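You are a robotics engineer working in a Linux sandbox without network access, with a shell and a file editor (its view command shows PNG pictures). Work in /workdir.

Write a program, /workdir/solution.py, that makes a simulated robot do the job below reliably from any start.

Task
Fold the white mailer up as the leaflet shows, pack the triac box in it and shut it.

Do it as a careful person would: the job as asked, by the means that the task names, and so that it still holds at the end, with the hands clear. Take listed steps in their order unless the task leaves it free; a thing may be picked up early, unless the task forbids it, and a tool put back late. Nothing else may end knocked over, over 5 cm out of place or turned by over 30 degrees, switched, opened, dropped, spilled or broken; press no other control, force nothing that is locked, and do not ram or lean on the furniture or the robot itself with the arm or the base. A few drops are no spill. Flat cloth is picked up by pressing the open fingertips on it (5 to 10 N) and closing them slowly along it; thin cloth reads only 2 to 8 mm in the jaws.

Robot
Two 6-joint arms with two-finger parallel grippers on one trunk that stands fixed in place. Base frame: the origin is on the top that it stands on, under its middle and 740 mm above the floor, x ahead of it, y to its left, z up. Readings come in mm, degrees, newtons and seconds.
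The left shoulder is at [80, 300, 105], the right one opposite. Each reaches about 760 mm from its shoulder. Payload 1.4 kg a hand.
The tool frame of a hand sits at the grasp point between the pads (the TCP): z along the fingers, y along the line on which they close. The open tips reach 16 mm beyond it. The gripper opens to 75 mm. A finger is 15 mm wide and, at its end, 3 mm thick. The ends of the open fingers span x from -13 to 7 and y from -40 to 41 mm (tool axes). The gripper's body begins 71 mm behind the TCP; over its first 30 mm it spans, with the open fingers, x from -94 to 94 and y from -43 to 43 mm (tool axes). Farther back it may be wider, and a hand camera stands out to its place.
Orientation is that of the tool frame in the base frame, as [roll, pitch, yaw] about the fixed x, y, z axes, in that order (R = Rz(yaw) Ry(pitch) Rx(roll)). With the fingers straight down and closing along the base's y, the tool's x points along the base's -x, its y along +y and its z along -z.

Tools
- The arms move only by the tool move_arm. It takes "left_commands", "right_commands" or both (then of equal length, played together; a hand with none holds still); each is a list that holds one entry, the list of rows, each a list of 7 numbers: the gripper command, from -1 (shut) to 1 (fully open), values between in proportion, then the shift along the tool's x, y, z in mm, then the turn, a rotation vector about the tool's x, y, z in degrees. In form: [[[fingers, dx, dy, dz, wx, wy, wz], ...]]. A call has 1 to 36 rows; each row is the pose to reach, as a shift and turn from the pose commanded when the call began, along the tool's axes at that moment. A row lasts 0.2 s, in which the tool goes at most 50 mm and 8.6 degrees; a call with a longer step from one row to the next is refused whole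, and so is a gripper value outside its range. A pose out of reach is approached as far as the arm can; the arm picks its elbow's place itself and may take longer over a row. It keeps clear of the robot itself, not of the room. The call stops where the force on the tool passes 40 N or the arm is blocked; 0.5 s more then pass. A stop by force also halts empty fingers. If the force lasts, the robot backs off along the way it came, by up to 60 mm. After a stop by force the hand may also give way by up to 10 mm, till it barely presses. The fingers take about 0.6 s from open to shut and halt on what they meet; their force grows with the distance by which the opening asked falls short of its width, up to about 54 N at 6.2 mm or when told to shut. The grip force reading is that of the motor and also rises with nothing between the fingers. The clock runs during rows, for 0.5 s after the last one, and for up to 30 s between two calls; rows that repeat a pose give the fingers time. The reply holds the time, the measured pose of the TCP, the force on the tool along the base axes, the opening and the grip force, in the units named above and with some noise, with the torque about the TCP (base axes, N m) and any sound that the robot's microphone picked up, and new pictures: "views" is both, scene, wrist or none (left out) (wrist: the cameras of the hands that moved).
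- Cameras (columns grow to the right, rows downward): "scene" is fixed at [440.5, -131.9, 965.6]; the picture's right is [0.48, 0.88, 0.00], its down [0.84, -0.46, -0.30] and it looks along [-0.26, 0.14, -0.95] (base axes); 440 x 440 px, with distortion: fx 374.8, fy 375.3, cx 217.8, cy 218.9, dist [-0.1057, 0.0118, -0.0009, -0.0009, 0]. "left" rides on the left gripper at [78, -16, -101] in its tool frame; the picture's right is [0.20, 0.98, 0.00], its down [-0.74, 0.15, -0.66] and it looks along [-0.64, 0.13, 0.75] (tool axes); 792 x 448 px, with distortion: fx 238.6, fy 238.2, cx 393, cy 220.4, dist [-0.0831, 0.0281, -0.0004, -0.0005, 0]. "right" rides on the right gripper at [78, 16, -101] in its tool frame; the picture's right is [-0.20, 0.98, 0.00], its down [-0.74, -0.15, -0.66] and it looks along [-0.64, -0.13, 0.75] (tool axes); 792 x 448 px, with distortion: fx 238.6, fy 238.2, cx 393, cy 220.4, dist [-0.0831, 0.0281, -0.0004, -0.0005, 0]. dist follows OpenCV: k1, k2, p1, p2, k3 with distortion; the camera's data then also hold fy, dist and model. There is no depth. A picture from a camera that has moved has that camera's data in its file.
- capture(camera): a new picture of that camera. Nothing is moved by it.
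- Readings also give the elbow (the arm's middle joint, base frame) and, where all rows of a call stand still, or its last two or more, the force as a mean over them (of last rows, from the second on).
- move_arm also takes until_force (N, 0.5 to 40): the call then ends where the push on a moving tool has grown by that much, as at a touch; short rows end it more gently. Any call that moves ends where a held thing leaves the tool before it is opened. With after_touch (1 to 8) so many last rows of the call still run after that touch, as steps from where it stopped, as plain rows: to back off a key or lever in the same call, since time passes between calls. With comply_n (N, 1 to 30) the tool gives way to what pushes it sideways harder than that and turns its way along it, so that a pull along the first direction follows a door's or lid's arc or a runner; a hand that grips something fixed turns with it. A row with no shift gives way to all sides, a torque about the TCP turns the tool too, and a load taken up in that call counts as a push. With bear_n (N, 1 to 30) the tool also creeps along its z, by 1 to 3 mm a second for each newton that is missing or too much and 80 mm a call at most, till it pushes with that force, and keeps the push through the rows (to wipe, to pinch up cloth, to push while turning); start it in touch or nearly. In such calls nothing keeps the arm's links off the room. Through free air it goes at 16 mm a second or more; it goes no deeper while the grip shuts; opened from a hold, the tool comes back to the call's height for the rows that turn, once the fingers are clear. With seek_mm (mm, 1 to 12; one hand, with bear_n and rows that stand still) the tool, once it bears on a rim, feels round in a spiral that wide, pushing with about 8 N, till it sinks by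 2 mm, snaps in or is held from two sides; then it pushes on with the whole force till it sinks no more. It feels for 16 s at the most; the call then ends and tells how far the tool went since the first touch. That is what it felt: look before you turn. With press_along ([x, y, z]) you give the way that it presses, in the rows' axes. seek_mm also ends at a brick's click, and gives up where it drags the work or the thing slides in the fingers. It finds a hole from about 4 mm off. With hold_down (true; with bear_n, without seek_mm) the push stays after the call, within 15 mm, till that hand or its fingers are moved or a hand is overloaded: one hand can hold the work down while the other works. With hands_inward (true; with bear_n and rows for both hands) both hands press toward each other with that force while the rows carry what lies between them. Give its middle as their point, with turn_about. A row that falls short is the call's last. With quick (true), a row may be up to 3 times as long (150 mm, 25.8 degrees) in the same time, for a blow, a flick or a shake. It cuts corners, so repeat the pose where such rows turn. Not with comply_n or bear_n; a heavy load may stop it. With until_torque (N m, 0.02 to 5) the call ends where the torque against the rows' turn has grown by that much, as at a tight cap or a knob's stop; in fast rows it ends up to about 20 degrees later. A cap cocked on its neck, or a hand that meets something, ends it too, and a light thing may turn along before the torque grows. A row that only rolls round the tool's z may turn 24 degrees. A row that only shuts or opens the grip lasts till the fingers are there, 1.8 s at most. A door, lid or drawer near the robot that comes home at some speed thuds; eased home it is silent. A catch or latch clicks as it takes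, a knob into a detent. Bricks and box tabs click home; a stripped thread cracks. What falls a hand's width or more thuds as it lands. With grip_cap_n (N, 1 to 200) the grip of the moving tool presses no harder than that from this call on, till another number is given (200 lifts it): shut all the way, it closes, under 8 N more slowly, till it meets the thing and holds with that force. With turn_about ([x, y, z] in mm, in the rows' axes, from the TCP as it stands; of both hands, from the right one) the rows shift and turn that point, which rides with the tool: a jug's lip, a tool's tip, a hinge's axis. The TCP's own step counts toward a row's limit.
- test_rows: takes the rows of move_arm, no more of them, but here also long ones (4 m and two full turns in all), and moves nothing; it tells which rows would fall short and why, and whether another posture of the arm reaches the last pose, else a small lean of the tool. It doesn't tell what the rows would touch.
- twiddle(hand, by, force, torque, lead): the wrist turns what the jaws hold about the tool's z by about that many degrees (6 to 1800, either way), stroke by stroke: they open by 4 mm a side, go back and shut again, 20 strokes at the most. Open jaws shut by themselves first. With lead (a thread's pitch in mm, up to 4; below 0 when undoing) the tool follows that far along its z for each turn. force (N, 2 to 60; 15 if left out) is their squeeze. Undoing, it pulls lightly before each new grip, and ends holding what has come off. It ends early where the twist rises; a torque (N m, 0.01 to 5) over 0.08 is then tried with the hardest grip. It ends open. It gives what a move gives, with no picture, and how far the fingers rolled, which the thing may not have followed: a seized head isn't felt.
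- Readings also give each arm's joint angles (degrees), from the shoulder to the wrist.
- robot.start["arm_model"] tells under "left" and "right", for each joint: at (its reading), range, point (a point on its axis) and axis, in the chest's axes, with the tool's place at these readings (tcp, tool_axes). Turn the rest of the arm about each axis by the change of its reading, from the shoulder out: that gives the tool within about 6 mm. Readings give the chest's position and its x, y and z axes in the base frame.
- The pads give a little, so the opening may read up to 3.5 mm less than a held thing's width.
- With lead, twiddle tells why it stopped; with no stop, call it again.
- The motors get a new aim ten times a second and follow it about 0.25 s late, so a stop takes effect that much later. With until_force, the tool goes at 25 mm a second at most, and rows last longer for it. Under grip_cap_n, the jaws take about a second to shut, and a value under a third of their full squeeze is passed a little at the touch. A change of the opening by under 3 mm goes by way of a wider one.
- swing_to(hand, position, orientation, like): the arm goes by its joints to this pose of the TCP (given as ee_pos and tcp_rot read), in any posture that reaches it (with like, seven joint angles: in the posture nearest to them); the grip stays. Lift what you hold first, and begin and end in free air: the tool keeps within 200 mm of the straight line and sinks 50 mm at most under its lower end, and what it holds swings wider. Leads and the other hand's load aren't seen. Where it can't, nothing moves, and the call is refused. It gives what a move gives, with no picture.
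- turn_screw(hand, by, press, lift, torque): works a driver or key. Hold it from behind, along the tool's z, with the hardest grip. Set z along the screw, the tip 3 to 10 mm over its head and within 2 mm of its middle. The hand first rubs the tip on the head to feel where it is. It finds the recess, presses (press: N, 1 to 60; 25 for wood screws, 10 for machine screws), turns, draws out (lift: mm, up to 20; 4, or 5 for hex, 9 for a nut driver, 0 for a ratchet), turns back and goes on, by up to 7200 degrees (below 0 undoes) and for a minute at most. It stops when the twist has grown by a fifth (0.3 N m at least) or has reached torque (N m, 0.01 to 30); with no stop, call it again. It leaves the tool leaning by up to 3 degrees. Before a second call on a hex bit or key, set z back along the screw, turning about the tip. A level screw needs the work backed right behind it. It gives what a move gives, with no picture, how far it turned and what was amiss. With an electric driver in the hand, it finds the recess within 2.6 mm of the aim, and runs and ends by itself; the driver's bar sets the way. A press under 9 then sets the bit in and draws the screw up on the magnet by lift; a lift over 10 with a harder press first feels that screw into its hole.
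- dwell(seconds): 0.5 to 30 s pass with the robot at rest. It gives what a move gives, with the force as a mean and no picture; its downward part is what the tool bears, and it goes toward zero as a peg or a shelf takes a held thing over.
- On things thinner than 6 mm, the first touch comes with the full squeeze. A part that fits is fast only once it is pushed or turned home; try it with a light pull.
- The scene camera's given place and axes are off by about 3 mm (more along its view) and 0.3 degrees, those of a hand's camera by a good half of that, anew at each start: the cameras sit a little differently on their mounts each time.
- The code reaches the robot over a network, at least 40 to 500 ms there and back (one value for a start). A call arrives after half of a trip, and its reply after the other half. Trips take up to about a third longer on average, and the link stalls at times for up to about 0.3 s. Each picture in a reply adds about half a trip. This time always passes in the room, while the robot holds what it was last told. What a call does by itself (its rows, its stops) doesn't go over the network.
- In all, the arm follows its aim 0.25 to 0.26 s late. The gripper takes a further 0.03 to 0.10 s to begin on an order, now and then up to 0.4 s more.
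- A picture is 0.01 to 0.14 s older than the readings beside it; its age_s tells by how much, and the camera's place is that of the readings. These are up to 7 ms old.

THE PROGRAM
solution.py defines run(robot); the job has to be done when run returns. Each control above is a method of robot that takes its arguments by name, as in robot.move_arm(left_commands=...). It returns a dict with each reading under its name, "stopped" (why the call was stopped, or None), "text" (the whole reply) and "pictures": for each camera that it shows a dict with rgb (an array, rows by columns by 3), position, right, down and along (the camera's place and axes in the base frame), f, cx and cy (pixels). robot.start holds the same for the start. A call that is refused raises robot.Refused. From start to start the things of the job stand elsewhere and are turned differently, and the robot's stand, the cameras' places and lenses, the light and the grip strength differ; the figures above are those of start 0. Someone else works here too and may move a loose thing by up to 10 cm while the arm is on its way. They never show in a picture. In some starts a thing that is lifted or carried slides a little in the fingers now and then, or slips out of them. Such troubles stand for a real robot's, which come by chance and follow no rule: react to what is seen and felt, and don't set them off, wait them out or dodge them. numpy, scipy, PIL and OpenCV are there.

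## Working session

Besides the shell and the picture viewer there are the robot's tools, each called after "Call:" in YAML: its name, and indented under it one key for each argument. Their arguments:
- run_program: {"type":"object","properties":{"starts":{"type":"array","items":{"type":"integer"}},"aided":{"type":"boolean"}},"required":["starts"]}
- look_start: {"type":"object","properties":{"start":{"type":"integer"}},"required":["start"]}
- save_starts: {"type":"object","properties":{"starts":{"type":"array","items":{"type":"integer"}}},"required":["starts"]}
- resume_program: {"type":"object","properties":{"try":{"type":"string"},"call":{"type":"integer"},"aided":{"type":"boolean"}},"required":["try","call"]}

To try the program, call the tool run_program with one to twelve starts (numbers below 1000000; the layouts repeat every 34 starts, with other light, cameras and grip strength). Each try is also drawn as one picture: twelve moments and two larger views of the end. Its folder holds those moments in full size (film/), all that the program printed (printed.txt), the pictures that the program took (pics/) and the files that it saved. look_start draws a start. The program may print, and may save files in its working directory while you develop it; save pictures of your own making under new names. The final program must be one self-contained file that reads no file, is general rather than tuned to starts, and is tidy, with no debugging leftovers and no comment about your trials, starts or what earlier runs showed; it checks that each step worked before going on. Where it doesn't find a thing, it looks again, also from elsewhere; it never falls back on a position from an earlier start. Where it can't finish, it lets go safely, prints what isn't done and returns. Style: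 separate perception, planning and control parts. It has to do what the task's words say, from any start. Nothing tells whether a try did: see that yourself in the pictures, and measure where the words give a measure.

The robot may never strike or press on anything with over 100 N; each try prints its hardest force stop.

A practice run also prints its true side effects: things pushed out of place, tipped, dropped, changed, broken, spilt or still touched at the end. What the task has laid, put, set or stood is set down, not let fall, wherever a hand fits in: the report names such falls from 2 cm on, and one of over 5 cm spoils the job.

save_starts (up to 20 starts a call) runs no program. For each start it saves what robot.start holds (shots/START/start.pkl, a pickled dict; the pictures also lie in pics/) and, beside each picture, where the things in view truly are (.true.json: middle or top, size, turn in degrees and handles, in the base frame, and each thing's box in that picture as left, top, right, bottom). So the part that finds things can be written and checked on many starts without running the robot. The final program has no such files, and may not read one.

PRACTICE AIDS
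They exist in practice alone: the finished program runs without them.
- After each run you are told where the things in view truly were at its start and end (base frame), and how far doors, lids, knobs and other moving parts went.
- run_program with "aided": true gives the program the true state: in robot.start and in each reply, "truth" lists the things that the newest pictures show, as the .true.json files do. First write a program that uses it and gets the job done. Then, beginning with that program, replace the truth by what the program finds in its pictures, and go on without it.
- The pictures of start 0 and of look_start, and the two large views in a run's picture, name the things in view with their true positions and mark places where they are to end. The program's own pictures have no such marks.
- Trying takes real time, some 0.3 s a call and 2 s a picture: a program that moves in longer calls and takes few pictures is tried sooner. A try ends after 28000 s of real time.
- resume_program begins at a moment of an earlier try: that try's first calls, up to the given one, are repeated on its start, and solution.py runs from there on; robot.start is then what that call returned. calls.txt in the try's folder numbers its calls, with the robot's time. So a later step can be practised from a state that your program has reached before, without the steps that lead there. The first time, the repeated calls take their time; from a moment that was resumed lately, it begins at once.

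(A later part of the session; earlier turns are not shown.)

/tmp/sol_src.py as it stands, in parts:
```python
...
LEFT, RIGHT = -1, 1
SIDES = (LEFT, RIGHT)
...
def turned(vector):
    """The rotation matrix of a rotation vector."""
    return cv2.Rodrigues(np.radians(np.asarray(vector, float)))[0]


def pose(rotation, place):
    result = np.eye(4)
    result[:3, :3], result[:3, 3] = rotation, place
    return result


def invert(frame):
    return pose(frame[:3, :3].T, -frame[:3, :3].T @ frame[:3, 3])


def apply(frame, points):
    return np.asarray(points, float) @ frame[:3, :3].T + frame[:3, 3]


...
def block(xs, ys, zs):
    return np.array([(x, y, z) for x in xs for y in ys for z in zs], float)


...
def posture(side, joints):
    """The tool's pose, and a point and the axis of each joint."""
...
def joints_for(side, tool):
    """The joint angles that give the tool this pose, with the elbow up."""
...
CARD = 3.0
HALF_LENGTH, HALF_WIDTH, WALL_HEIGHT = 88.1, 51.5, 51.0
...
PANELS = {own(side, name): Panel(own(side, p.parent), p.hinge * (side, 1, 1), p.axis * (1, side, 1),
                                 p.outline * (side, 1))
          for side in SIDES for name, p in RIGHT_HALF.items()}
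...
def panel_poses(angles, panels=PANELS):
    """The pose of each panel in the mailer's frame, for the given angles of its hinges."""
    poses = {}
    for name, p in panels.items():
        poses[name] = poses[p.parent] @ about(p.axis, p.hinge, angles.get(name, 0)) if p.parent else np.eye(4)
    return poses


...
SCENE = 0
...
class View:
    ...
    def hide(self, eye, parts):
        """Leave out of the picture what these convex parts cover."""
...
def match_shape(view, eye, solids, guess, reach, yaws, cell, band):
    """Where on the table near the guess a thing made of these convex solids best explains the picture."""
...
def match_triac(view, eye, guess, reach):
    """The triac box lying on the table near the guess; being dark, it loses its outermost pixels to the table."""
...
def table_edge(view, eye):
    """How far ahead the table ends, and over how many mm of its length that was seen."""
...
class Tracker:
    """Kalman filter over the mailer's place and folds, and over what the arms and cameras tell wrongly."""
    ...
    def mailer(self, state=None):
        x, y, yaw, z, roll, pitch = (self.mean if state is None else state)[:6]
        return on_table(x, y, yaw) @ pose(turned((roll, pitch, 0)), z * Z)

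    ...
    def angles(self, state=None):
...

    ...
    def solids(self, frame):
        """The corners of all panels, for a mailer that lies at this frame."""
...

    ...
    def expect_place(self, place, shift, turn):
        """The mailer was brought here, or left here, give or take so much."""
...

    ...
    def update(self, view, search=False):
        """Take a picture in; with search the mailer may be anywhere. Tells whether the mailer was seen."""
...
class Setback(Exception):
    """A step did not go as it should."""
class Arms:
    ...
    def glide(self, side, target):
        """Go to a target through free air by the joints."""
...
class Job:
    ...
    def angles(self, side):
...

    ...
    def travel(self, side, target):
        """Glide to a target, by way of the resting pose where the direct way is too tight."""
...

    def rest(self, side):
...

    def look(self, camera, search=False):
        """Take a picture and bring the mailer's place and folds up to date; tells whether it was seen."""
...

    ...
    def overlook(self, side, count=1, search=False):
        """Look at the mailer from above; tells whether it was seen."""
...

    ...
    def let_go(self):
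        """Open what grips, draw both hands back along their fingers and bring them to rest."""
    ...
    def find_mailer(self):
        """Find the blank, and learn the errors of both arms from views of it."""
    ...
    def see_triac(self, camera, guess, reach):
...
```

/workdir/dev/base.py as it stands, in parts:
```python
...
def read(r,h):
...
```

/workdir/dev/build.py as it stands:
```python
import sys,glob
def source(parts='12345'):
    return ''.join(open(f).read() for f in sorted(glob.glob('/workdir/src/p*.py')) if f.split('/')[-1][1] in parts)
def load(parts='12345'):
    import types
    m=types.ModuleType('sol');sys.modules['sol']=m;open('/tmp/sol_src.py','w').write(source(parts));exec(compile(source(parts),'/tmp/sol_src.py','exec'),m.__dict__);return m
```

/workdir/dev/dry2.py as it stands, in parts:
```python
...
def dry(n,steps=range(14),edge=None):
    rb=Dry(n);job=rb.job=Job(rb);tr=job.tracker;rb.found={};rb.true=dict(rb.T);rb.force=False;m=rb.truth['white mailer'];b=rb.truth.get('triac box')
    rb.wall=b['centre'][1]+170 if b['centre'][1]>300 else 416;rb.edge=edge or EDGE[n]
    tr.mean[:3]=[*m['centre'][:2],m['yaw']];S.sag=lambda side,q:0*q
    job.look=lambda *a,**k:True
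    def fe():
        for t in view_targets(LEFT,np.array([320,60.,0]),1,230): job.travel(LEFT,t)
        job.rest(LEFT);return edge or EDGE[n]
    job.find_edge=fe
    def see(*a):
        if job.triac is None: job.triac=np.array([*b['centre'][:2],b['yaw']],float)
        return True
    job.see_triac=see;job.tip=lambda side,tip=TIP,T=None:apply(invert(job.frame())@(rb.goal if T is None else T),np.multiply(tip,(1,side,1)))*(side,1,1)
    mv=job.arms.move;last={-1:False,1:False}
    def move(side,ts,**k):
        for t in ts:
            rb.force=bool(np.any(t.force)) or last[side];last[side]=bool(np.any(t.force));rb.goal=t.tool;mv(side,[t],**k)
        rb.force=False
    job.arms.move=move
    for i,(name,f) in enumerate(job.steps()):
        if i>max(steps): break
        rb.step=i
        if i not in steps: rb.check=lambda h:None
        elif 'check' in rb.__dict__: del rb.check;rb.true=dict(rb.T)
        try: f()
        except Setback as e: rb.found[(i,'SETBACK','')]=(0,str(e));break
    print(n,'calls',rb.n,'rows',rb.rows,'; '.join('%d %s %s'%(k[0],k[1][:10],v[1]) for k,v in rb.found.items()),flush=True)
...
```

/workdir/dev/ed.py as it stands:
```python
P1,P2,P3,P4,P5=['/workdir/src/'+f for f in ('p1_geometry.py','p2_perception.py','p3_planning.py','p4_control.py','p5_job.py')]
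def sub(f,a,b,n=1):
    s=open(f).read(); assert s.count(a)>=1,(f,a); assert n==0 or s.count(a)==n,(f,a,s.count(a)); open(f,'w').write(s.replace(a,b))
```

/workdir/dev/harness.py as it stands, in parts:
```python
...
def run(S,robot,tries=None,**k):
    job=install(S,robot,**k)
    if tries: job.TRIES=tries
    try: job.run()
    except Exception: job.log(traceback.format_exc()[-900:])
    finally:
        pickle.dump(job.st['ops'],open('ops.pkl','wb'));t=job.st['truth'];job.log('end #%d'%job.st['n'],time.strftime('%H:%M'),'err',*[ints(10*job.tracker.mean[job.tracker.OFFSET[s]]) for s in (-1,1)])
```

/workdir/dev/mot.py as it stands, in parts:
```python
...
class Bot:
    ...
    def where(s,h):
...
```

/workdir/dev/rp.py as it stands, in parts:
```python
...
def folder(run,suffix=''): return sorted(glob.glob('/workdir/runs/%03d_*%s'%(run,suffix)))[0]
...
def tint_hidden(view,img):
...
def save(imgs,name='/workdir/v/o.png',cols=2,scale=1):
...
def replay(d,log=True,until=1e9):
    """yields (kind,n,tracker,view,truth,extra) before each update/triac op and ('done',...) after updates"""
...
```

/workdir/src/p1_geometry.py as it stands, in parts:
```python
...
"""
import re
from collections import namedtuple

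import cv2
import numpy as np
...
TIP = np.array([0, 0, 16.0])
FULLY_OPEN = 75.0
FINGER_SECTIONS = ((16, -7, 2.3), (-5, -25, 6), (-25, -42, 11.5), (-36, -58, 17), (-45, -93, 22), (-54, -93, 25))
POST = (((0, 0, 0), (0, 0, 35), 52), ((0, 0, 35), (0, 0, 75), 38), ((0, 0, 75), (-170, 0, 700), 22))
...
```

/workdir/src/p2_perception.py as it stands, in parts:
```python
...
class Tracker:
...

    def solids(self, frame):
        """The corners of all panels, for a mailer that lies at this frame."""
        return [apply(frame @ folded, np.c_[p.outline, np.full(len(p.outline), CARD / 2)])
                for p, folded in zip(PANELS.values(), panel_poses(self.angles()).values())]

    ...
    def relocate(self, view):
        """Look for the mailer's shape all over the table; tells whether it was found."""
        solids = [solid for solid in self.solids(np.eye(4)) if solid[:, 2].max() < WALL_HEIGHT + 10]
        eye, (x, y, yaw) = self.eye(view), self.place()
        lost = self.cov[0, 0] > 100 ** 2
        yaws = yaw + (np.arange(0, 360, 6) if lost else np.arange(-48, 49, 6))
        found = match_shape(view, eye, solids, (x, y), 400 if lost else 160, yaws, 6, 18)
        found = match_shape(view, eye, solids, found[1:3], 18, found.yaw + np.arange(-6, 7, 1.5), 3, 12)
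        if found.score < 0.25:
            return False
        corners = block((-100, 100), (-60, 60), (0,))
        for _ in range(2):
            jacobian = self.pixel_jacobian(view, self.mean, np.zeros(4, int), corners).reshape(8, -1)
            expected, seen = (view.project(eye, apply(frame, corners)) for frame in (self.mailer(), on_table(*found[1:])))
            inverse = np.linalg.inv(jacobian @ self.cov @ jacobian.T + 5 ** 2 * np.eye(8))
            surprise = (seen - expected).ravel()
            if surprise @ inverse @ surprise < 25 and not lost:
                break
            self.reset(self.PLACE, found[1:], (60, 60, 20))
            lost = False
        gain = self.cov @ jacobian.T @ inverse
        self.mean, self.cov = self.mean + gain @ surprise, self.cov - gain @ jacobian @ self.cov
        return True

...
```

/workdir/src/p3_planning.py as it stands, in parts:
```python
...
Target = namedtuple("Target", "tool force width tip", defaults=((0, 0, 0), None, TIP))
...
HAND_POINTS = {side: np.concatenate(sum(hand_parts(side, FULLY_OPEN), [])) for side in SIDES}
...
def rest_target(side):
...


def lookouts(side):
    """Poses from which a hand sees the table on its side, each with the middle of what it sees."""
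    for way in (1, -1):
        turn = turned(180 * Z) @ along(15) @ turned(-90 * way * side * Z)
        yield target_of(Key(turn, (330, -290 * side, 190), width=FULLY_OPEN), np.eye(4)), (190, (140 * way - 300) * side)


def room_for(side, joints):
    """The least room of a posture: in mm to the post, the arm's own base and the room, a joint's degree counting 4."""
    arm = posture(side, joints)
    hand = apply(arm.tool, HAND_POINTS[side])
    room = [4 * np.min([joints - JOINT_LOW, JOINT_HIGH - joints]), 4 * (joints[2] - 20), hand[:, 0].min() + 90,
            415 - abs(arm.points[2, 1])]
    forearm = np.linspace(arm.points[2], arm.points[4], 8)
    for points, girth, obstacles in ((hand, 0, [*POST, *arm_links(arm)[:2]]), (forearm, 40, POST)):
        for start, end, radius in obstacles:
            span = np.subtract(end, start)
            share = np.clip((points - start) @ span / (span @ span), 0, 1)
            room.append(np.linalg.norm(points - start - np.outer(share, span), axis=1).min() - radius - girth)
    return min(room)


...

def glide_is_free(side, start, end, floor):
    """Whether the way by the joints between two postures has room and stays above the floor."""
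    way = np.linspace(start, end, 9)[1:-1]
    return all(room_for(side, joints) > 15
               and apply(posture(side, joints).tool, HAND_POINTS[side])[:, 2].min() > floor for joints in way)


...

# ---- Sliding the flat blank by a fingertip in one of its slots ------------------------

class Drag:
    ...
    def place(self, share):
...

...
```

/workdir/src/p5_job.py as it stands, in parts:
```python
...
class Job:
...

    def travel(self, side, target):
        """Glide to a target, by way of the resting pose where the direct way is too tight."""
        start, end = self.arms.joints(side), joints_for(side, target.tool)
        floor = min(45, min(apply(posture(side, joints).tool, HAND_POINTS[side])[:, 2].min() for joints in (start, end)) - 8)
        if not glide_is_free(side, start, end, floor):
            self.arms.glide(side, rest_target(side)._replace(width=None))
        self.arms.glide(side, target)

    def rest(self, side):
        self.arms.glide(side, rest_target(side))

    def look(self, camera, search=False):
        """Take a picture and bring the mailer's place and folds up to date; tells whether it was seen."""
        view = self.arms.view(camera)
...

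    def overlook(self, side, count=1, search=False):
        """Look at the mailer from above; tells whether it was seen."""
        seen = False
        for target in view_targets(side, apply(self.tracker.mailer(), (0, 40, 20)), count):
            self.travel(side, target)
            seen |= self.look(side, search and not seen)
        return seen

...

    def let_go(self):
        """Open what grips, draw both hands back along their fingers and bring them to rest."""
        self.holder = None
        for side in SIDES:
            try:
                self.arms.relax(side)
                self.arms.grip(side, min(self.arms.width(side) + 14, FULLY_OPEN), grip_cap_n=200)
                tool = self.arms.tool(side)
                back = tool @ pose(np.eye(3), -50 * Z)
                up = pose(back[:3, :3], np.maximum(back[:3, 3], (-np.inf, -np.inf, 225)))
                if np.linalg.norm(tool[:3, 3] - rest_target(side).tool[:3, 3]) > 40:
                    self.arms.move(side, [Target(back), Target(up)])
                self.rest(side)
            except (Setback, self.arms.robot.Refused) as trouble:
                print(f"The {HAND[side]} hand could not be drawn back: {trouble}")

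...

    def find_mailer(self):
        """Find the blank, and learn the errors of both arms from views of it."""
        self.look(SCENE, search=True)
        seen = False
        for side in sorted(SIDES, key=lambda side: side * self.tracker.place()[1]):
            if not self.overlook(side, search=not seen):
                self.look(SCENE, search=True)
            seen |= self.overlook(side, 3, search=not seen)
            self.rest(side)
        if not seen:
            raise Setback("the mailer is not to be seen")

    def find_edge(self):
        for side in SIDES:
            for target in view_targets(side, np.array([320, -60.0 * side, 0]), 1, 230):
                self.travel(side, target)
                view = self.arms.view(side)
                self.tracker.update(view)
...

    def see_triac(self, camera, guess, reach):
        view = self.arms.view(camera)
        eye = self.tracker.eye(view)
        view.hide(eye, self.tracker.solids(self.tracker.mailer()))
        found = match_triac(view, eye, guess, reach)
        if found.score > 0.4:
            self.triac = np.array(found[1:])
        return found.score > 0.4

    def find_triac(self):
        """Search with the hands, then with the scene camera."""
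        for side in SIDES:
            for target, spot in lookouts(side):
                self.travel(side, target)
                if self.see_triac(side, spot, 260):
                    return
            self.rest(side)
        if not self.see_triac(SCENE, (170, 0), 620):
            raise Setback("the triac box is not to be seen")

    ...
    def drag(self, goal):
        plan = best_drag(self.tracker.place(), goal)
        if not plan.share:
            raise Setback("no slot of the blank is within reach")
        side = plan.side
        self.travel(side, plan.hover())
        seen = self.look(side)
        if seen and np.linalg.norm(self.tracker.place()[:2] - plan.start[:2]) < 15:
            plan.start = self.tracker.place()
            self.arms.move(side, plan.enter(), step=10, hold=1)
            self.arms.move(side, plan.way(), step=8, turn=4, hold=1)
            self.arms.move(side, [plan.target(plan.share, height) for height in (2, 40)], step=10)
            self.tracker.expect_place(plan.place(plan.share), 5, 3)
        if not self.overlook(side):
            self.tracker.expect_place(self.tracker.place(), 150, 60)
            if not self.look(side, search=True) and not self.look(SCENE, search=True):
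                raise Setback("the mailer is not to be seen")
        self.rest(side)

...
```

Call:
run_program:
  starts: [33,4,6]
  aided: true

```text
start 33: the program ran to its end; ended at 103 s after 41 calls; force stops 0; side effects: none; picture: runs/043_start33/film.png
truly, at the start (base frame, mm): white mailer middle [252.0, -7.0, 2.0], turned 89.0 degrees; triac box middle [228.0, 252.0, 14.0], turned -118.0 degrees; white mailer inside top [248.0, -7.0, 3.0], turned 89.0 degrees; white mailer right inner wall middle [256.0, 159.0, 2.0], turned to 0.0 degrees (shut 90.0, open 0.0); white mailer left inner wall middle [248.0, -174.0, 2.0], turned to 0.0 degrees (shut 90.0, open 0.0); white mailer left front ear middle [324.0, -116.0, 2.0], turned to -0.0 degrees (shut 90.0, open 0.0); white mailer right front ear middle [329.0, 98.0, 2.0], turned to -0.0 degrees (shut 90.0, open 0.0); white mailer left wall top middle [249.0, -147.0, 2.0], turned to -0.0 degrees (shut 90.0, open 0.0); white mailer right wall top middle [256.0, 132.0, 2.0], turned to 0.0 degrees (shut 90.0, open 0.0); white mailer left outer wall middle [249.0, -120.0, 2.0], turned to -0.0 degrees (shut 90.0, open 0.0); white mailer right outer wall middle [255.0, 105.0, 2.0], turned to -0.0 degrees (shut 90.0, open 0.0); white mailer left back ear middle [175.0, -112.0, 2.0], turned to 0.0 degrees (shut 90.0, open 0.0); white mailer right back ear middle [181.0, 102.0, 2.0], turned to 0.0 degrees (shut 90.0, open 0.0); white mailer front wall middle [327.0, -9.0, 2.0], turned to 0.0 degrees (shut 90.0, open 0.0); white mailer right lid wing middle [104.0, 91.0, 2.0], turned to 0.0 degrees (shut 90.0, open 0.0); white mailer left lid wing middle [99.0, -98.0, 2.0], turned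 to 0.0 degrees (shut 90.0, open 0.0)
truly, at the end (base frame, mm): white mailer middle [294.0, 53.0, 2.0], turned -178.0 degrees; triac box middle [234.0, 346.0, 14.0], turned -1.0 degrees; white mailer inside top [294.0, 49.0, 3.0], turned -178.0 degrees; white mailer tuck flap middle [301.0, -167.0, 2.0], turned to -0.0 degrees (shut 90.0, open 0.0); white mailer front wall middle [291.0, 128.0, 2.0], turned to 0.1 degrees (shut 90.0, open 0.0); white mailer left front ear middle [398.0, 130.0, 2.0], turned to 0.0 degrees (shut 90.0, open 0.0); white mailer lid middle [298.0, -97.0, 2.0], turned to -0.0 degrees (shut 90.0, open 0.0); white mailer left lid wing middle [393.0, -95.0, 2.0], turned to 0.0 degrees (shut 90.0, open 0.0); white mailer right front ear middle [184.0, 123.0, 2.0], turned to 0.1 degrees (shut 90.0, open 0.0); white mailer right lid wing middle [204.0, -101.0, 2.0], turned to 0.0 degrees (shut 90.0, open 0.0); white mailer left outer wall middle [406.0, 56.0, 1.0], turned to -0.3 degrees (shut 90.0, open 0.0); white mailer left wall top middle [433.0, 57.0, 1.0], turned to 0.0 degrees (shut 90.0, open 0.0); white mailer left inner wall middle [460.0, 58.0, 1.0], turned to -0.0 degrees (shut 90.0, open 0.0); white mailer back wall middle [296.0, -23.0, 2.0], turned to 0.0 degrees (shut 90.0, open 0.0); white mailer left back ear middle [403.0, -18.0, 2.0], turned to 0.1 degrees (shut 90.0, open 0.0); white mailer right outer wall middle [181.0, 49.0, 2.0], turned to 0.0 degrees (shut 90.0, open 0.0)
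truly, parts that move: white mailer right inner wall turns from 90 (shut) to 0 (open) degrees: 0 at the start, 0 to 0 on the way, -0 at the end; white mailer left inner wall turns from 90 (shut) to 0 (open) degrees: 0 at the start, 0 to 0 on the way, -0 at the end; white mailer left front ear turns from 90 (shut) to 0 (open) degrees: -0 at the start, -0 to -0 on the way, 0 at the end; white mailer right front ear turns from 90 (shut) to 0 (open) degrees: -0 at the start, -0 to 0.1 on the way, 0.1 at the end; white mailer left wall top turns from 90 (shut) to 0 (open) degrees: -0 at the start, -0 to -0 on the way, 0 at the end; white mailer right wall top turns from 90 (shut) to 0 (open) degrees: 0 at the start, 0 to 0 on the way, -0 at the end; white mailer left outer wall turns from 90 (shut) to 0 (open) degrees: -0 at the start, -0.3 to -0 on the way, -0.3 at the end; white mailer right outer wall turns from 90 (shut) to 0 (open) degrees: -0 at the start, -0 to -0 on the way, 0 at the end

start 4: the program ran to its end; ended at 158 s after 64 calls; force stops 0; side effects: none; picture: runs/043_start4/film.png
truly, at the start (base frame, mm): white mailer middle [194.0, -152.0, 2.0], turned 98.0 degrees; triac box middle [185.0, 144.0, 14.0], turned 69.0 degrees; white mailer inside top [190.0, -153.0, 3.0], turned 98.0 degrees; white mailer left front ear middle [283.0, -247.0, 2.0], turned to -0.0 degrees (shut 90.0, open 0.0); white mailer left inner wall middle [218.0, -317.0, 2.0], turned to 0.0 degrees (shut 90.0, open 0.0); white mailer left wall top middle [214.0, -290.0, 2.0], turned to -0.0 degrees (shut 90.0, open 0.0); white mailer left outer wall middle [210.0, -263.0, 2.0], turned to -0.0 degrees (shut 90.0, open 0.0); white mailer front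 wall middle [268.0, -141.0, 2.0], turned to 0.0 degrees (shut 90.0, open 0.0); white mailer left back ear middle [136.0, -269.0, 2.0], turned to 0.0 degrees (shut 90.0, open 0.0); white mailer right front ear middle [251.0, -35.0, 2.0], turned to -0.0 degrees (shut 90.0, open 0.0); white mailer back wall middle [119.0, -163.0, 2.0], turned to -0.0 degrees (shut 90.0, open 0.0); white mailer right outer wall middle [177.0, -41.0, 2.0], turned to -0.0 degrees (shut 90.0, open 0.0); white mailer left lid wing middle [59.0, -267.0, 2.0], turned to 0.0 degrees (shut 90.0, open 0.0); white mailer lid middle [46.0, -174.0, 2.0], turned to -0.0 degrees (shut 90.0, open 0.0); white mailer right back ear middle [105.0, -57.0, 2.0], turned to 0.0 degrees (shut 90.0, open 0.0)
truly, at the end (base frame, mm): white mailer middle [245.0, 44.0, 2.0], turned -180.0 degrees; triac box middle [226.0, 345.0, 14.0], turned -180.0 degrees; white mailer inside top [245.0, 40.0, 3.0], turned -180.0 degrees; white mailer tuck flap middle [246.0, -175.0, 2.0], turned to 0.0 degrees (shut 90.0, open 0.0); white mailer left front ear middle [351.0, 119.0, 2.0], turned to 0.1 degrees (shut 90.0, open 0.0); white mailer left lid wing middle [340.0, -106.0, 2.0], turned to 0.0 degrees (shut 90.0, open 0.0); white mailer front wall middle [244.0, 119.0, 2.0], turned to 0.0 degrees (shut 90.0, open 0.0); white mailer lid middle [246.0, -105.0, 2.0], turned to 0.0 degrees (shut 90.0, open 0.0); white mailer left outer wall middle [357.0, 45.0, 1.0], turned to -0.1 degrees (shut 90.0, open 0.0); white mailer left wall top middle [384.0, 45.0, 1.0], turned to 0.0 degrees (shut 90.0, open 0.0); white mailer left back ear middle [352.0, -29.0, 2.0], turned to 0.0 degrees (shut 90.0, open 0.0); white mailer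 right lid wing middle [152.0, -107.0, 2.0], turned to 0.1 degrees (shut 90.0, open 0.0); white mailer left inner wall middle [411.0, 46.0, 1.0], turned to 0.0 degrees (shut 90.0, open 0.0); white mailer right front ear middle [137.0, 118.0, 2.0], turned to 0.1 degrees (shut 90.0, open 0.0); white mailer back wall middle [245.0, -31.0, 2.0], turned to -0.0 degrees (shut 90.0, open 0.0); white mailer right outer wall middle [132.0, 43.0, 2.0], turned to 0.1 degrees (shut 90.0, open 0.0)
truly, parts that move: white mailer left front ear turns from 90 (shut) to 0 (open) degrees: -0 at the start, -0 to 0.1 on the way, 0.1 at the end; white mailer left inner wall turns from 90 (shut) to 0 (open) degrees: 0 at the start, 0 to 0 on the way, 0 at the end; white mailer left wall top turns from 90 (shut) to 0 (open) degrees: -0 at the start, -0 to -0 on the way, 0 at the end; white mailer left outer wall turns from 90 (shut) to 0 (open) degrees: -0 at the start, -0.1 to -0 on the way, -0.1 at the end; white mailer front wall turns from 90 (shut) to 0 (open) degrees: 0 at the start, 0 to 0 on the way, 0 at the end; white mailer left back ear turns from 90 (shut) to 0 (open) degrees: 0 at the start, 0 to 0 on the way, 0 at the end; white mailer right front ear turns from 90 (shut) to 0 (open) degrees: -0 at the start, -0 to 0.1 on the way, 0.1 at the end; white mailer back wall turns from 90 (shut) to 0 (open) degrees: -0 at the start, -0 to -0 on the way, -0 at the end

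start 6: the program ran to its end; ended at 177 s after 74 calls; force stops 0; side effects: none; picture: runs/043_start6/film.png
truly, at the start (base frame, mm): white mailer middle [160.0, 140.0, 2.0], turned 98.0 degrees; triac box middle [127.0, 575.0, 14.0], turned -125.0 degrees; white mailer inside top [156.0, 140.0, 3.0], turned 98.0 degrees; white mailer right front ear middle [218.0, 257.0, 2.0], turned to -0.0 degrees (shut 90.0, open 0.0); white mailer front wall middle [235.0, 151.0, 2.0], turned to 0.0 degrees (shut 90.0, open 0.0); white mailer right outer wall middle [144.0, 251.0, 2.0], turned to -0.0 degrees (shut 90.0, open 0.0); white mailer right wall top middle [140.0, 278.0, 2.0], turned to 0.0 degrees (shut 90.0, open 0.0); white mailer right inner wall middle [136.0, 305.0, 2.0], turned to 0.0 degrees (shut 90.0, open 0.0); white mailer left front ear middle [249.0, 45.0, 2.0], turned to -0.0 degrees (shut 90.0, open 0.0); white mailer right back ear middle [71.0, 235.0, 2.0], turned to 0.0 degrees (shut 90.0, open 0.0); white mailer left outer wall middle [177.0, 29.0, 2.0], turned to -0.0 degrees (shut 90.0, open 0.0); white mailer left inner wall middle [185.0, -24.0, 2.0], turned to 0.0 degrees (shut 90.0, open 0.0); white mailer back wall middle [85.0, 129.0, 2.0], turned to -0.0 degrees (shut 90.0, open 0.0); white mailer left wall top middle [181.0, 2.0, 2.0], turned to -0.0 degrees (shut 90.0, open 0.0); scrap tray middle [55.0, -495.0, 13.0], turned 88.0 degrees; white mailer left back ear middle [103.0, 23.0, 2.0], turned to 0.0 degrees (shut 90.0, open 0.0)
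truly, at the end (base frame, mm): white mailer middle [160.0, 140.0, 2.0], turned 98.0 degrees; triac box middle [127.0, 575.0, 14.0], turned -125.0 degrees; white mailer inside top [156.0, 140.0, 3.0], turned 98.0 degrees; white mailer right front ear middle [218.0, 257.0, 2.0], turned to -0.0 degrees (shut 90.0, open 0.0); white mailer front wall middle [235.0, 151.0, 2.0], turned to 0.0 degrees (shut 90.0, open 0.0); white mailer right outer wall middle [144.0, 251.0, 2.0], turned to -0.0 degrees (shut 90.0, open 0.0); white mailer right wall top middle [140.0, 278.0, 2.0], turned to 0.0 degrees (shut 90.0, open 0.0); white mailer right inner wall middle [136.0, 305.0, 2.0], turned to 0.0 degrees (shut 90.0, open 0.0); white mailer left front ear middle [249.0, 45.0, 2.0], turned to -0.0 degrees (shut 90.0, open 0.0); white mailer right back ear middle [71.0, 235.0, 2.0], turned to 0.0 degrees (shut 90.0, open 0.0); white mailer back wall middle [85.0, 129.0, 2.0], turned to -0.0 degrees (shut 90.0, open 0.0); white mailer left outer wall middle [177.0, 29.0, 2.0], turned to -0.0 degrees (shut 90.0, open 0.0); white mailer left inner wall middle [185.0, -24.0, 2.0], turned to 0.0 degrees (shut 90.0, open 0.0); white mailer left wall top middle [181.0, 2.0, 2.0], turned to -0.0 degrees (shut 90.0, open 0.0); scrap tray middle [55.0, -495.0, 13.0], turned 88.0 degrees; white mailer right lid wing middle [-3.0, 211.0, 2.0], turned to 0.0 degrees (shut 90.0, open 0.0)
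truly, parts that move: white mailer right front ear turns from 90 (shut) to 0 (open) degrees: -0 at the start, -0 to -0 on the way, -0 at the end; white mailer front wall turns from 90 (shut) to 0 (open) degrees: 0 at the start, 0 to 0 on the way, 0 at the end; white mailer right outer wall turns from 90 (shut) to 0 (open) degrees: -0 at the start, -0 to -0 on the way, -0 at the end; white mailer right wall top turns from 90 (shut) to 0 (open) degrees: 0 at the start, 0 to 0 on the way, 0 at the end; white mailer right inner wall turns from 90 (shut) to 0 (open) degrees: 0 at the start, 0 to 0 on the way, 0 at the end; white mailer left front ear turns from 90 (shut) to 0 (open) degrees: -0 at the start, -0 to -0 on the way, -0 at the end; white mailer right back ear turns from 90 (shut) to 0 (open) degrees: 0 at the start, 0 to 0 on the way, 0 at the end; white mailer left outer wall turns from 90 (shut) to 0 (open) degrees: -0 at the start, -0 to -0 on the way, -0 at the end
```

```bash
cd /workdir && ./o
```

```text
04:43:05
== 043_start33
0 find the mailer #0 04:39  @252,-7,89 t0
 #1 S? ok 109/95/0 e3,1,0 |
 #3 R? ok 199/92/0 e-1,4,0 |
 #5 R? ok 135/90/0 e-2,3,0 |
 #7 R ok 205/94/0 e-3,3,0 |
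 #9 R ok 160/90/0 e-6,2,0 |
 #12 L ok 140/87/0 e-5,1,0 |
 #14 L ok 129/86/0 e-5,1,0 |
 #16 L ok 211/96/0 e-4,1,-1 |
 #18 L ok 170/94/0 e-5,1,0 |
1 make room for the mailer #19 04:40 
 #21 L ok 137/97/0 e-4,1,0 |
 edge 339.0
 #24 triac L 222,256,62 228,252,14,-118
 #26 triac L 222,255,62 228,252,14,-118
2 slide the mailer to the table's edge #32 04:41 
 #34 R ok 168/94/0 e-5,1,0 |
 #40 R ok 180/80/0 e-3,-1,-1 | @294,53,-178 t0
Not done: raise the back wall
end #41 04:41 err 3,-6,7,1,17,3 -13,-2,6,12,-17,-4
== 043_start4
0 find the mailer #0 04:39  @194,-152,98 t0
 #1 S? NO 0/0/0 e6,152,-98 |
 #3 L? NO 0/0/0 e6,152,-98 |
 #4 S? NO 0/0/0 e6,152,-98 |
 #7 R? NO 0/0/0 e6,152,-98 |
 #8 S? ok 83/95/0 e0,-4,0 |
Setback at 'find the mailer': the mailer is not to be seen
 #17 L ok 140/95/0 e0,3,-1 |
 #20 S? ok 44/93/0 e1,-1,0 |
 #21 S? ok 43/93/0 e1,-1,0 |
 #24 L? ok 154/95/0 e1,-1,0 |
 #26 L? ok 154/96/0 e2,-1,0 |
 #28 L ok 162/96/0 e0,3,0 |
 #30 L ok 142/92/0 e2,4,0 |
1 make room for the mailer #31 04:40 
 #33 L ok 114/93/0 e2,4,0 |
 edge 297.0
 #36 triac L 188,149,68 185,144,14,69
 #38 triac L 188,146,68 185,144,14,69
2 slide the mailer to the table's edge #44 04:41 
 #46 R ok 175/96/0 e0,3,0 |
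 #52 R NO 9/5/29 e50,215,83 | @197,-165,97 t0
 #52 R? NO 0/0/0 e50,215,83 |
 #53 R? NO 0/0/0 e50,215,83 |
 #54 S? ok 90/94/0 e0,3,0 |
 #57 L ok 192/95/0 e1,3,0 |
 #63 L ok 179/98/0 e5,3,0 | @245,44,-180 t0
Not done: raise the back wall
end #64 04:42 err 10,1,-6,-11,31,1 -31,25,-11,18,8,7
== 043_start6
0 find the mailer #0 04:39  @160,140,98 t0
 #1 S? ok 80/95/0 e0,7,0 |
 #2 S? ok 81/95/0 e0,6,0 |
 #5 R? ok 95/73/1 e0,10,0 |
 #7 R? ok 91/77/2 e0,9,0 |
 #9 R ok 131/90/0 e-9,1,0 |
 #11 R ok 116/93/0 e-10,0,0 |
1 make room for the mailer #12 04:40 
 #14 L ok 106/99/0 e-8,0,0 |
 edge 333.0
 #17 triac L False 127,575,14,-125
 #19 triac L False 127,575,14,-125
 #22 triac R False 127,575,14,-125
 #24 triac R False 127,575,14,-125
 #26 triac S False 127,575,14,-125
Setback at 'make room for the mailer': the triac box is not to be seen
 #35 R ok 114/96/0 e-8,-4,-1 |
 #38 triac L False 127,575,14,-125
 #40 triac L False 127,575,14,-125
 #43 triac R False 127,575,14,-125
 #45 triac R False 127,575,14,-125
 #47 triac S False 127,575,14,-125
Setback at 'make room for the mailer': the triac box is not to be seen
 #56 R ok 116/96/0 e-9,-5,-1 |
 #59 triac L False 127,575,14,-125
 #61 triac L False 127,575,14,-125
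 #64 triac R False 127,575,14,-125
 #66 triac R False 127,575,14,-125
 #68 triac S False 127,575,14,-125
Setback at 'make room for the mailer': the triac box is not to be seen
Not done: make room for the mailer
end #74 04:42 err 10,-8,7,5,21,-4 3,-13,16,1,6,8
```

```bash
cd /workdir && python - <<'E'
import sys; sys.path.insert(0,'dev')
from rp import *
im=[]
for kind,n,tr,view,t,x in replay(folder(43,'start6'),log=False,until=19):
    if kind=='triac':
        eye=tr.eye(view);view.hide(eye,tr.solids(tr.mailer()));print(n,match_triac(view,eye,*x),match_triac(view,eye,(127,575),20))
        im.append(tint_hidden(view,view.picture['rgb']))
for kind,n,tr,view,t,x in replay(folder(43,'start4'),log=False,until=7):
    if kind=='update' and view.camera:
        print(n,match_shape(view,tr.eye(view),tr.solids(np.eye(4)),(200,0),400,np.arange(0,360,6),6,18))
        im.append(tint_hidden(view,view.picture['rgb']))
save(im,scale=0.75)
E
```

```text
17 Match(score=0.24470821022987366, x=np.int64(133), y=np.int64(-62), yaw=np.int64(90)) Match(score=0.0, x=np.int64(69), y=np.int64(517), yaw=np.int64(182))
19 Match(score=0.3566266894340515, x=np.int64(-15), y=np.int64(615), yaw=np.int64(138)) Match(score=0.08992630243301392, x=np.int64(69), y=np.int64(537), yaw=np.int64(140))
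3 Match(score=0.16772295534610748, x=np.int64(428), y=np.int64(102), yaw=np.int64(30))
7 Match(score=0.2319701910018921, x=np.int64(212), y=np.int64(-126), yaw=np.int64(102))
```

View /workdir/v/o.png

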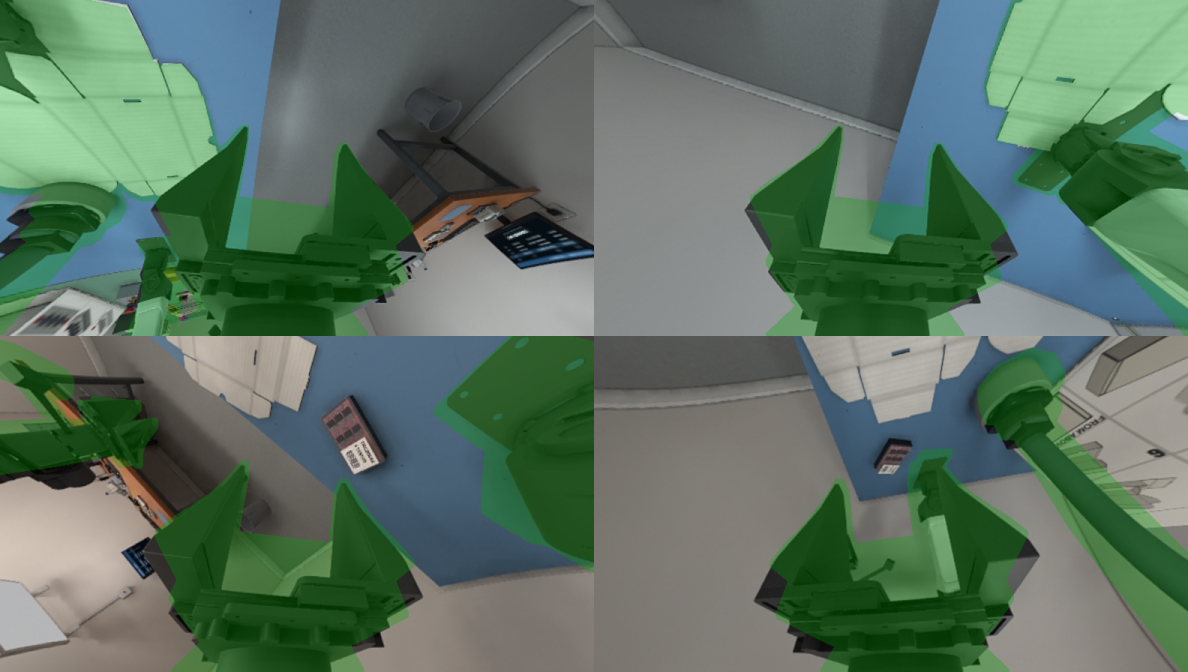

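```bash
cd /workdir && python - <<'E'
import sys; sys.path.insert(0,'dev')
from ed import *
s=open(P3).read()
a=s.index('def lookouts(side):');b=s.index('def room_for(')
s=s[:a]+s[b:]
a=s.index('def glide_is_free(');b=s.index('# ---- Sliding the flat')
s=s[:a]+'''def clearance(side, tool, panels):
    """How near the hand comes to the mailer, given the pose of each of its panels."""
    gaps = []
    for name, frame in panels.items():
        local, outline = apply(invert(frame) @ tool, HAND_POINTS[side]), PANELS[name].outline
        nearest = np.clip(local, (*outline.min(0), 0), (*outline.max(0), CARD))
        gaps.append(np.linalg.norm(local - nearest, axis=1).min())
    return min(gaps)


def glide_is_free(side, start, end, panels):
    """Whether the way by the joints between two postures has room, and comes no nearer to things than its ends."""
    way = np.linspace(start, end, 13)
    tools = [posture(side, joints).tool for joints in way]
    heights = [apply(tool, HAND_POINTS[side])[:, 2].min() for tool in tools]
    gaps = [clearance(side, tool, panels) for tool in tools]
    return (all(room_for(side, joints) > 15 for joints in way[1:-1])
            and min(heights) > min(45, heights[0] - 8, heights[-1] - 8) and min(gaps) > min(25, gaps[0] - 5, gaps[-1] - 5))


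@lru_cache
def view_postures(side):
    """Postures that hold the hand over the table with its fingers more or less down."""
    found = []
    for joints in np.random.default_rng(0).uniform((-20, -25, 55, 0, 40, -105), (75, 50, 135, 80, 140, 105), (5000, 6)):
        tool = posture(side, joints).tool
        if tool[2, 2] < -0.5 and 110 < tool[2, 3] < 270 and tool[0, 3] < 450:
            hand = apply(tool, HAND_POINTS[side]) * (1, -side, 1)
            if hand[:, 2].min() > 95 and -150 < hand[:, 1].min() and hand[:, 1].max() < 400 and room_for(side, joints) > 35:
                found.append((joints, tool))
    return [np.array(column) for column in zip(*found)]


def view_targets(side, spots, count, panels):
    """Poses from which the hand's camera sees the spots well, as unlike each other as they can be."""
    joints, tools = view_postures(side)
    eyes = tools @ HAND_CAMERA[side]
    x, y, z = np.moveaxis((spots - eyes[:, None, :3, 3]) @ eyes[:, :3, :3], -1, 0)
    shown = (np.abs(x) < 1.35 * z) & (y > -0.75 * z) & (y < np.where(np.abs(x) < 0.6 * z, -0.1, 0.4) * z)
    worth = shown * np.minimum(1, 220 / np.linalg.norm((x, y, z), axis=0))
    weights, novelty = np.ones(len(spots)), np.ones(len(joints))
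    for _ in range(count):
        merit = worth @ weights * (1 + novelty)
        best = next(i for i in np.argsort(-merit) if clearance(side, tools[i], panels) > 50)
        weights *= 1 - 0.6 * shown[best]
        novelty = np.minimum(novelty, np.linalg.norm(joints - joints[best], axis=1) / 110)
        yield Target(tools[best], width=0)


def table_spots(xs, ys):
    return block(np.linspace(*xs, 5), np.linspace(*ys, 6), (0,))


'''+s[b:]
open(P3,'w').write(s)
sub(P1,'import re\nfrom collections import namedtuple\n','import re\nfrom collections import namedtuple\nfrom functools import lru_cache\n')
sub(P1,'''FULLY_OPEN = 75.0
''','''HAND_CAMERA = {side: pose(turned(-11.6 * side * -Z) @ turned(-41 * Y) @ turned(90 * Z), (78, 16 * side, -101))
               for side in SIDES}
FULLY_OPEN = 75.0
'''.replace('-11.6 * side * -Z','11.6 * side * Z'))
sub(P2,'''    def solids(self, frame):''','''    def panels(self):
        return {name: self.mailer() @ folded for name, folded in panel_poses(self.angles()).items()}

    def landmarks(self):
        """The middle of each panel, and the corners of the floor."""
        middles = [apply(frame, (*PANELS[name].outline.mean(0), 0)) for name, frame in self.panels().items()]
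        return np.r_[middles, apply(self.mailer(), block((-HALF_LENGTH, HALF_LENGTH), (-HALF_WIDTH, HALF_WIDTH), (0,)))]

    def solids(self, frame):''')
sub(P2,'found.score < 0.25','found.score < 0.15')
s=open(P5).read()
a=s.index('    def travel(');b=s.index('    def rest(')
s=s[:a]+'''    def travel(self, side, target):
        """Glide to a target, by way of the resting pose where the direct way is too tight."""
        if not glide_is_free(side, self.arms.joints(side), joints_for(side, target.tool), self.tracker.panels()):
            self.arms.glide(side, rest_target(side)._replace(width=None))
        self.arms.glide(side, target)

    def tour(self, side, spots, count):
        """Bring the hand to one pose after another from which it sees the spots."""
        for target in view_targets(side, spots, count, self.tracker.panels()):
            self.travel(side, target)
            yield

'''+s[b:]
a=s.index('    def overlook(');b=s.index('    def let_go(')
s=s[:a]+'''    def overlook(self, side, count=1):
        """Look at the mailer from above; tells whether it was seen."""
        return sum(self.look(side) for _ in self.tour(side, self.tracker.landmarks(), count)) > 0

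    def locate(self):
        """Search the whole table for the mailer."""
        self.tracker.expect_place(self.tracker.place(), 300, 90)
        if self.look(SCENE, search=True):
            return
        for side in (RIGHT, LEFT):
            found = any(self.look(SCENE, search=True) or self.look(side, search=True)
                        for _ in self.tour(side, table_spots((80, 330), (50 * side, -330 * side)), 3))
            self.rest(side)
            if found:
                return
        raise Setback("the mailer is not to be seen")

    def survey(self, count=1):
        """Look at the mailer with each hand in turn, which also shows the errors of that arm."""
        for side in sorted(SIDES, key=lambda side: side * self.tracker.place()[1]):
            if not self.overlook(side, count):
                self.locate()
                self.overlook(side, count)
            self.rest(side)

'''+s[b:]
a=s.index('    def find_mailer(');b=s.index('    def see_triac(')
s=s[:a]+'''    def find_mailer(self):
        self.locate()
        self.survey(4)

    def find_edge(self):
        for side in SIDES:
            for _ in self.tour(side, np.r_[table_spots((280, 400), (-120, 220)), self.tracker.landmarks()], 2):
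                view = self.arms.view(side)
                self.tracker.update(view)
                edge, length = table_edge(view, self.tracker.eye(view))
                if length > 100:
                    self.rest(side)
                    return edge
            self.rest(side)
        raise Setback("the table's edge is not to be seen")

'''+s[b:]
open(P5,'w').write(s)
sub(P5,'''            for target, spot in lookouts(side):
                self.travel(side, target)
                if self.see_triac(side, spot, 260):
                    return
''','''            for y in (-190 * side, -460 * side):
                spots = table_spots((40, 300), (y - 140, y + 140))
                if any(self.see_triac(side, (170, y), 220) for _ in self.tour(side, spots, 2)):
                    return
''')
sub(P5,'''            self.tracker.expect_place(self.tracker.place(), 150, 60)
            if not self.look(side, search=True) and not self.look(SCENE, search=True):
                raise Setback("the mailer is not to be seen")
''','''            self.locate()
''')
import build; S=build.load(); from sol import *
import time
for side in SIDES:
    print(np.round(HAND_CAMERA[side],2)[:3].T.tolist());t=time.time();print(len(view_postures(side)[0]),time.time()-t)
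tr=Tracker();tr.mean[:3]=(194,-152,98)
for side in SIDES:
    t=time.time()
    for x in view_targets(side,tr.landmarks(),4,tr.panels()): print(side,np.round(joints_for(side,x.tool)),np.round(x.tool[:3,3]))
    print(time.time()-t)
E
sed -i "s/for t in view_targets(LEFT,np.array(\[320,60.,0\]),1,230): job.travel(LEFT,t)/list(job.tour(LEFT,table_spots((280,400),(-120,220)),1))/" dev/dry2.py; sed -i 's/tr.mean\[:3\]=\[\*m/job.locate=lambda:None;tr.mean[:3]=[*m/' dev/dry2.py; export OMP_NUM_THREADS=1; (W=1 python dev/dry2.py "[33,6,9,15]" "range(3)" > /tmp/a & W=1 python dev/dry2.py "[4,3,11,25]" "range(3)" >/tmp/b; wait; cat /tmp/a /tmp/b)
```

```text
[[0.2, 0.98, 0.0], [-0.74, 0.15, -0.66], [-0.64, 0.13, 0.75], [78.0, -16.0, -101.0]]
471 3.1323904991149902
[[-0.2, 0.98, 0.0], [-0.74, -0.15, -0.66], [-0.64, -0.13, 0.75], [78.0, 16.0, -101.0]]
470 3.343562126159668
-1 [ 74. -19. 112.  52.  85.  11.] [114.  18. 181.]
-1 [  45.  -20.  126.   48.   51. -103.] [217.  42. 142.]
-1 [ 37.  22.  73.  70.  50. -91.] [360. -15. 164.]
-1 [ 72.  -5. 127.   3.  95. -68.] [240. -84. 137.]
0.020114660263061523
1 [ 22. -16. 123.  64.  52.  29.] [ 193. -117.  152.]
1 [ 53. -15. 119.  73. 107. -50.] [ 237. -202.  133.]
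1 [ 73.  14.  87.  70. 107.  97.] [177.  64. 132.]
1 [ 21. -18. 119.  74.  60.  76.] [ 205. -118.  171.]
0.07405877113342285
33 calls 64 rows 500 1 park_triac l.cam 81@-347,26,18
6 calls 51 rows 509 
9 calls 50 rows 420 
15 calls 100 rows 660 1 ~pick_tria l.wall -5@-229,70,84; 1 ~pick_tria l.post 18@-229,70,84; 1 pick_triac l.wall -4@-229,70,72; 1 pick_triac l.post 17@-229,70,72; 1 park_triac l.post 18@-229,70,18; 1 park_triac l.cam 80@-431,-133,18
4 calls 62 rows 417 1 park_triac l.cam 82@-492,-106,8
3 calls 64 rows 461 1 park_triac l.cam 82@-575,19,8
11 calls 49 rows 434 
25 calls 63 rows 507 1 ~pick_tria l.wall -5@-234,133,84; 1 pick_triac l.wall -4@-234,133,72; 1 park_triac l.cam 79@-422,-41,18
```

```bash
cd /workdir && sed -i "s/job.TRIES=tries/job.TRIES=tries/" dev/harness.py && ./mk tries=1
```

```text
(no output)
```

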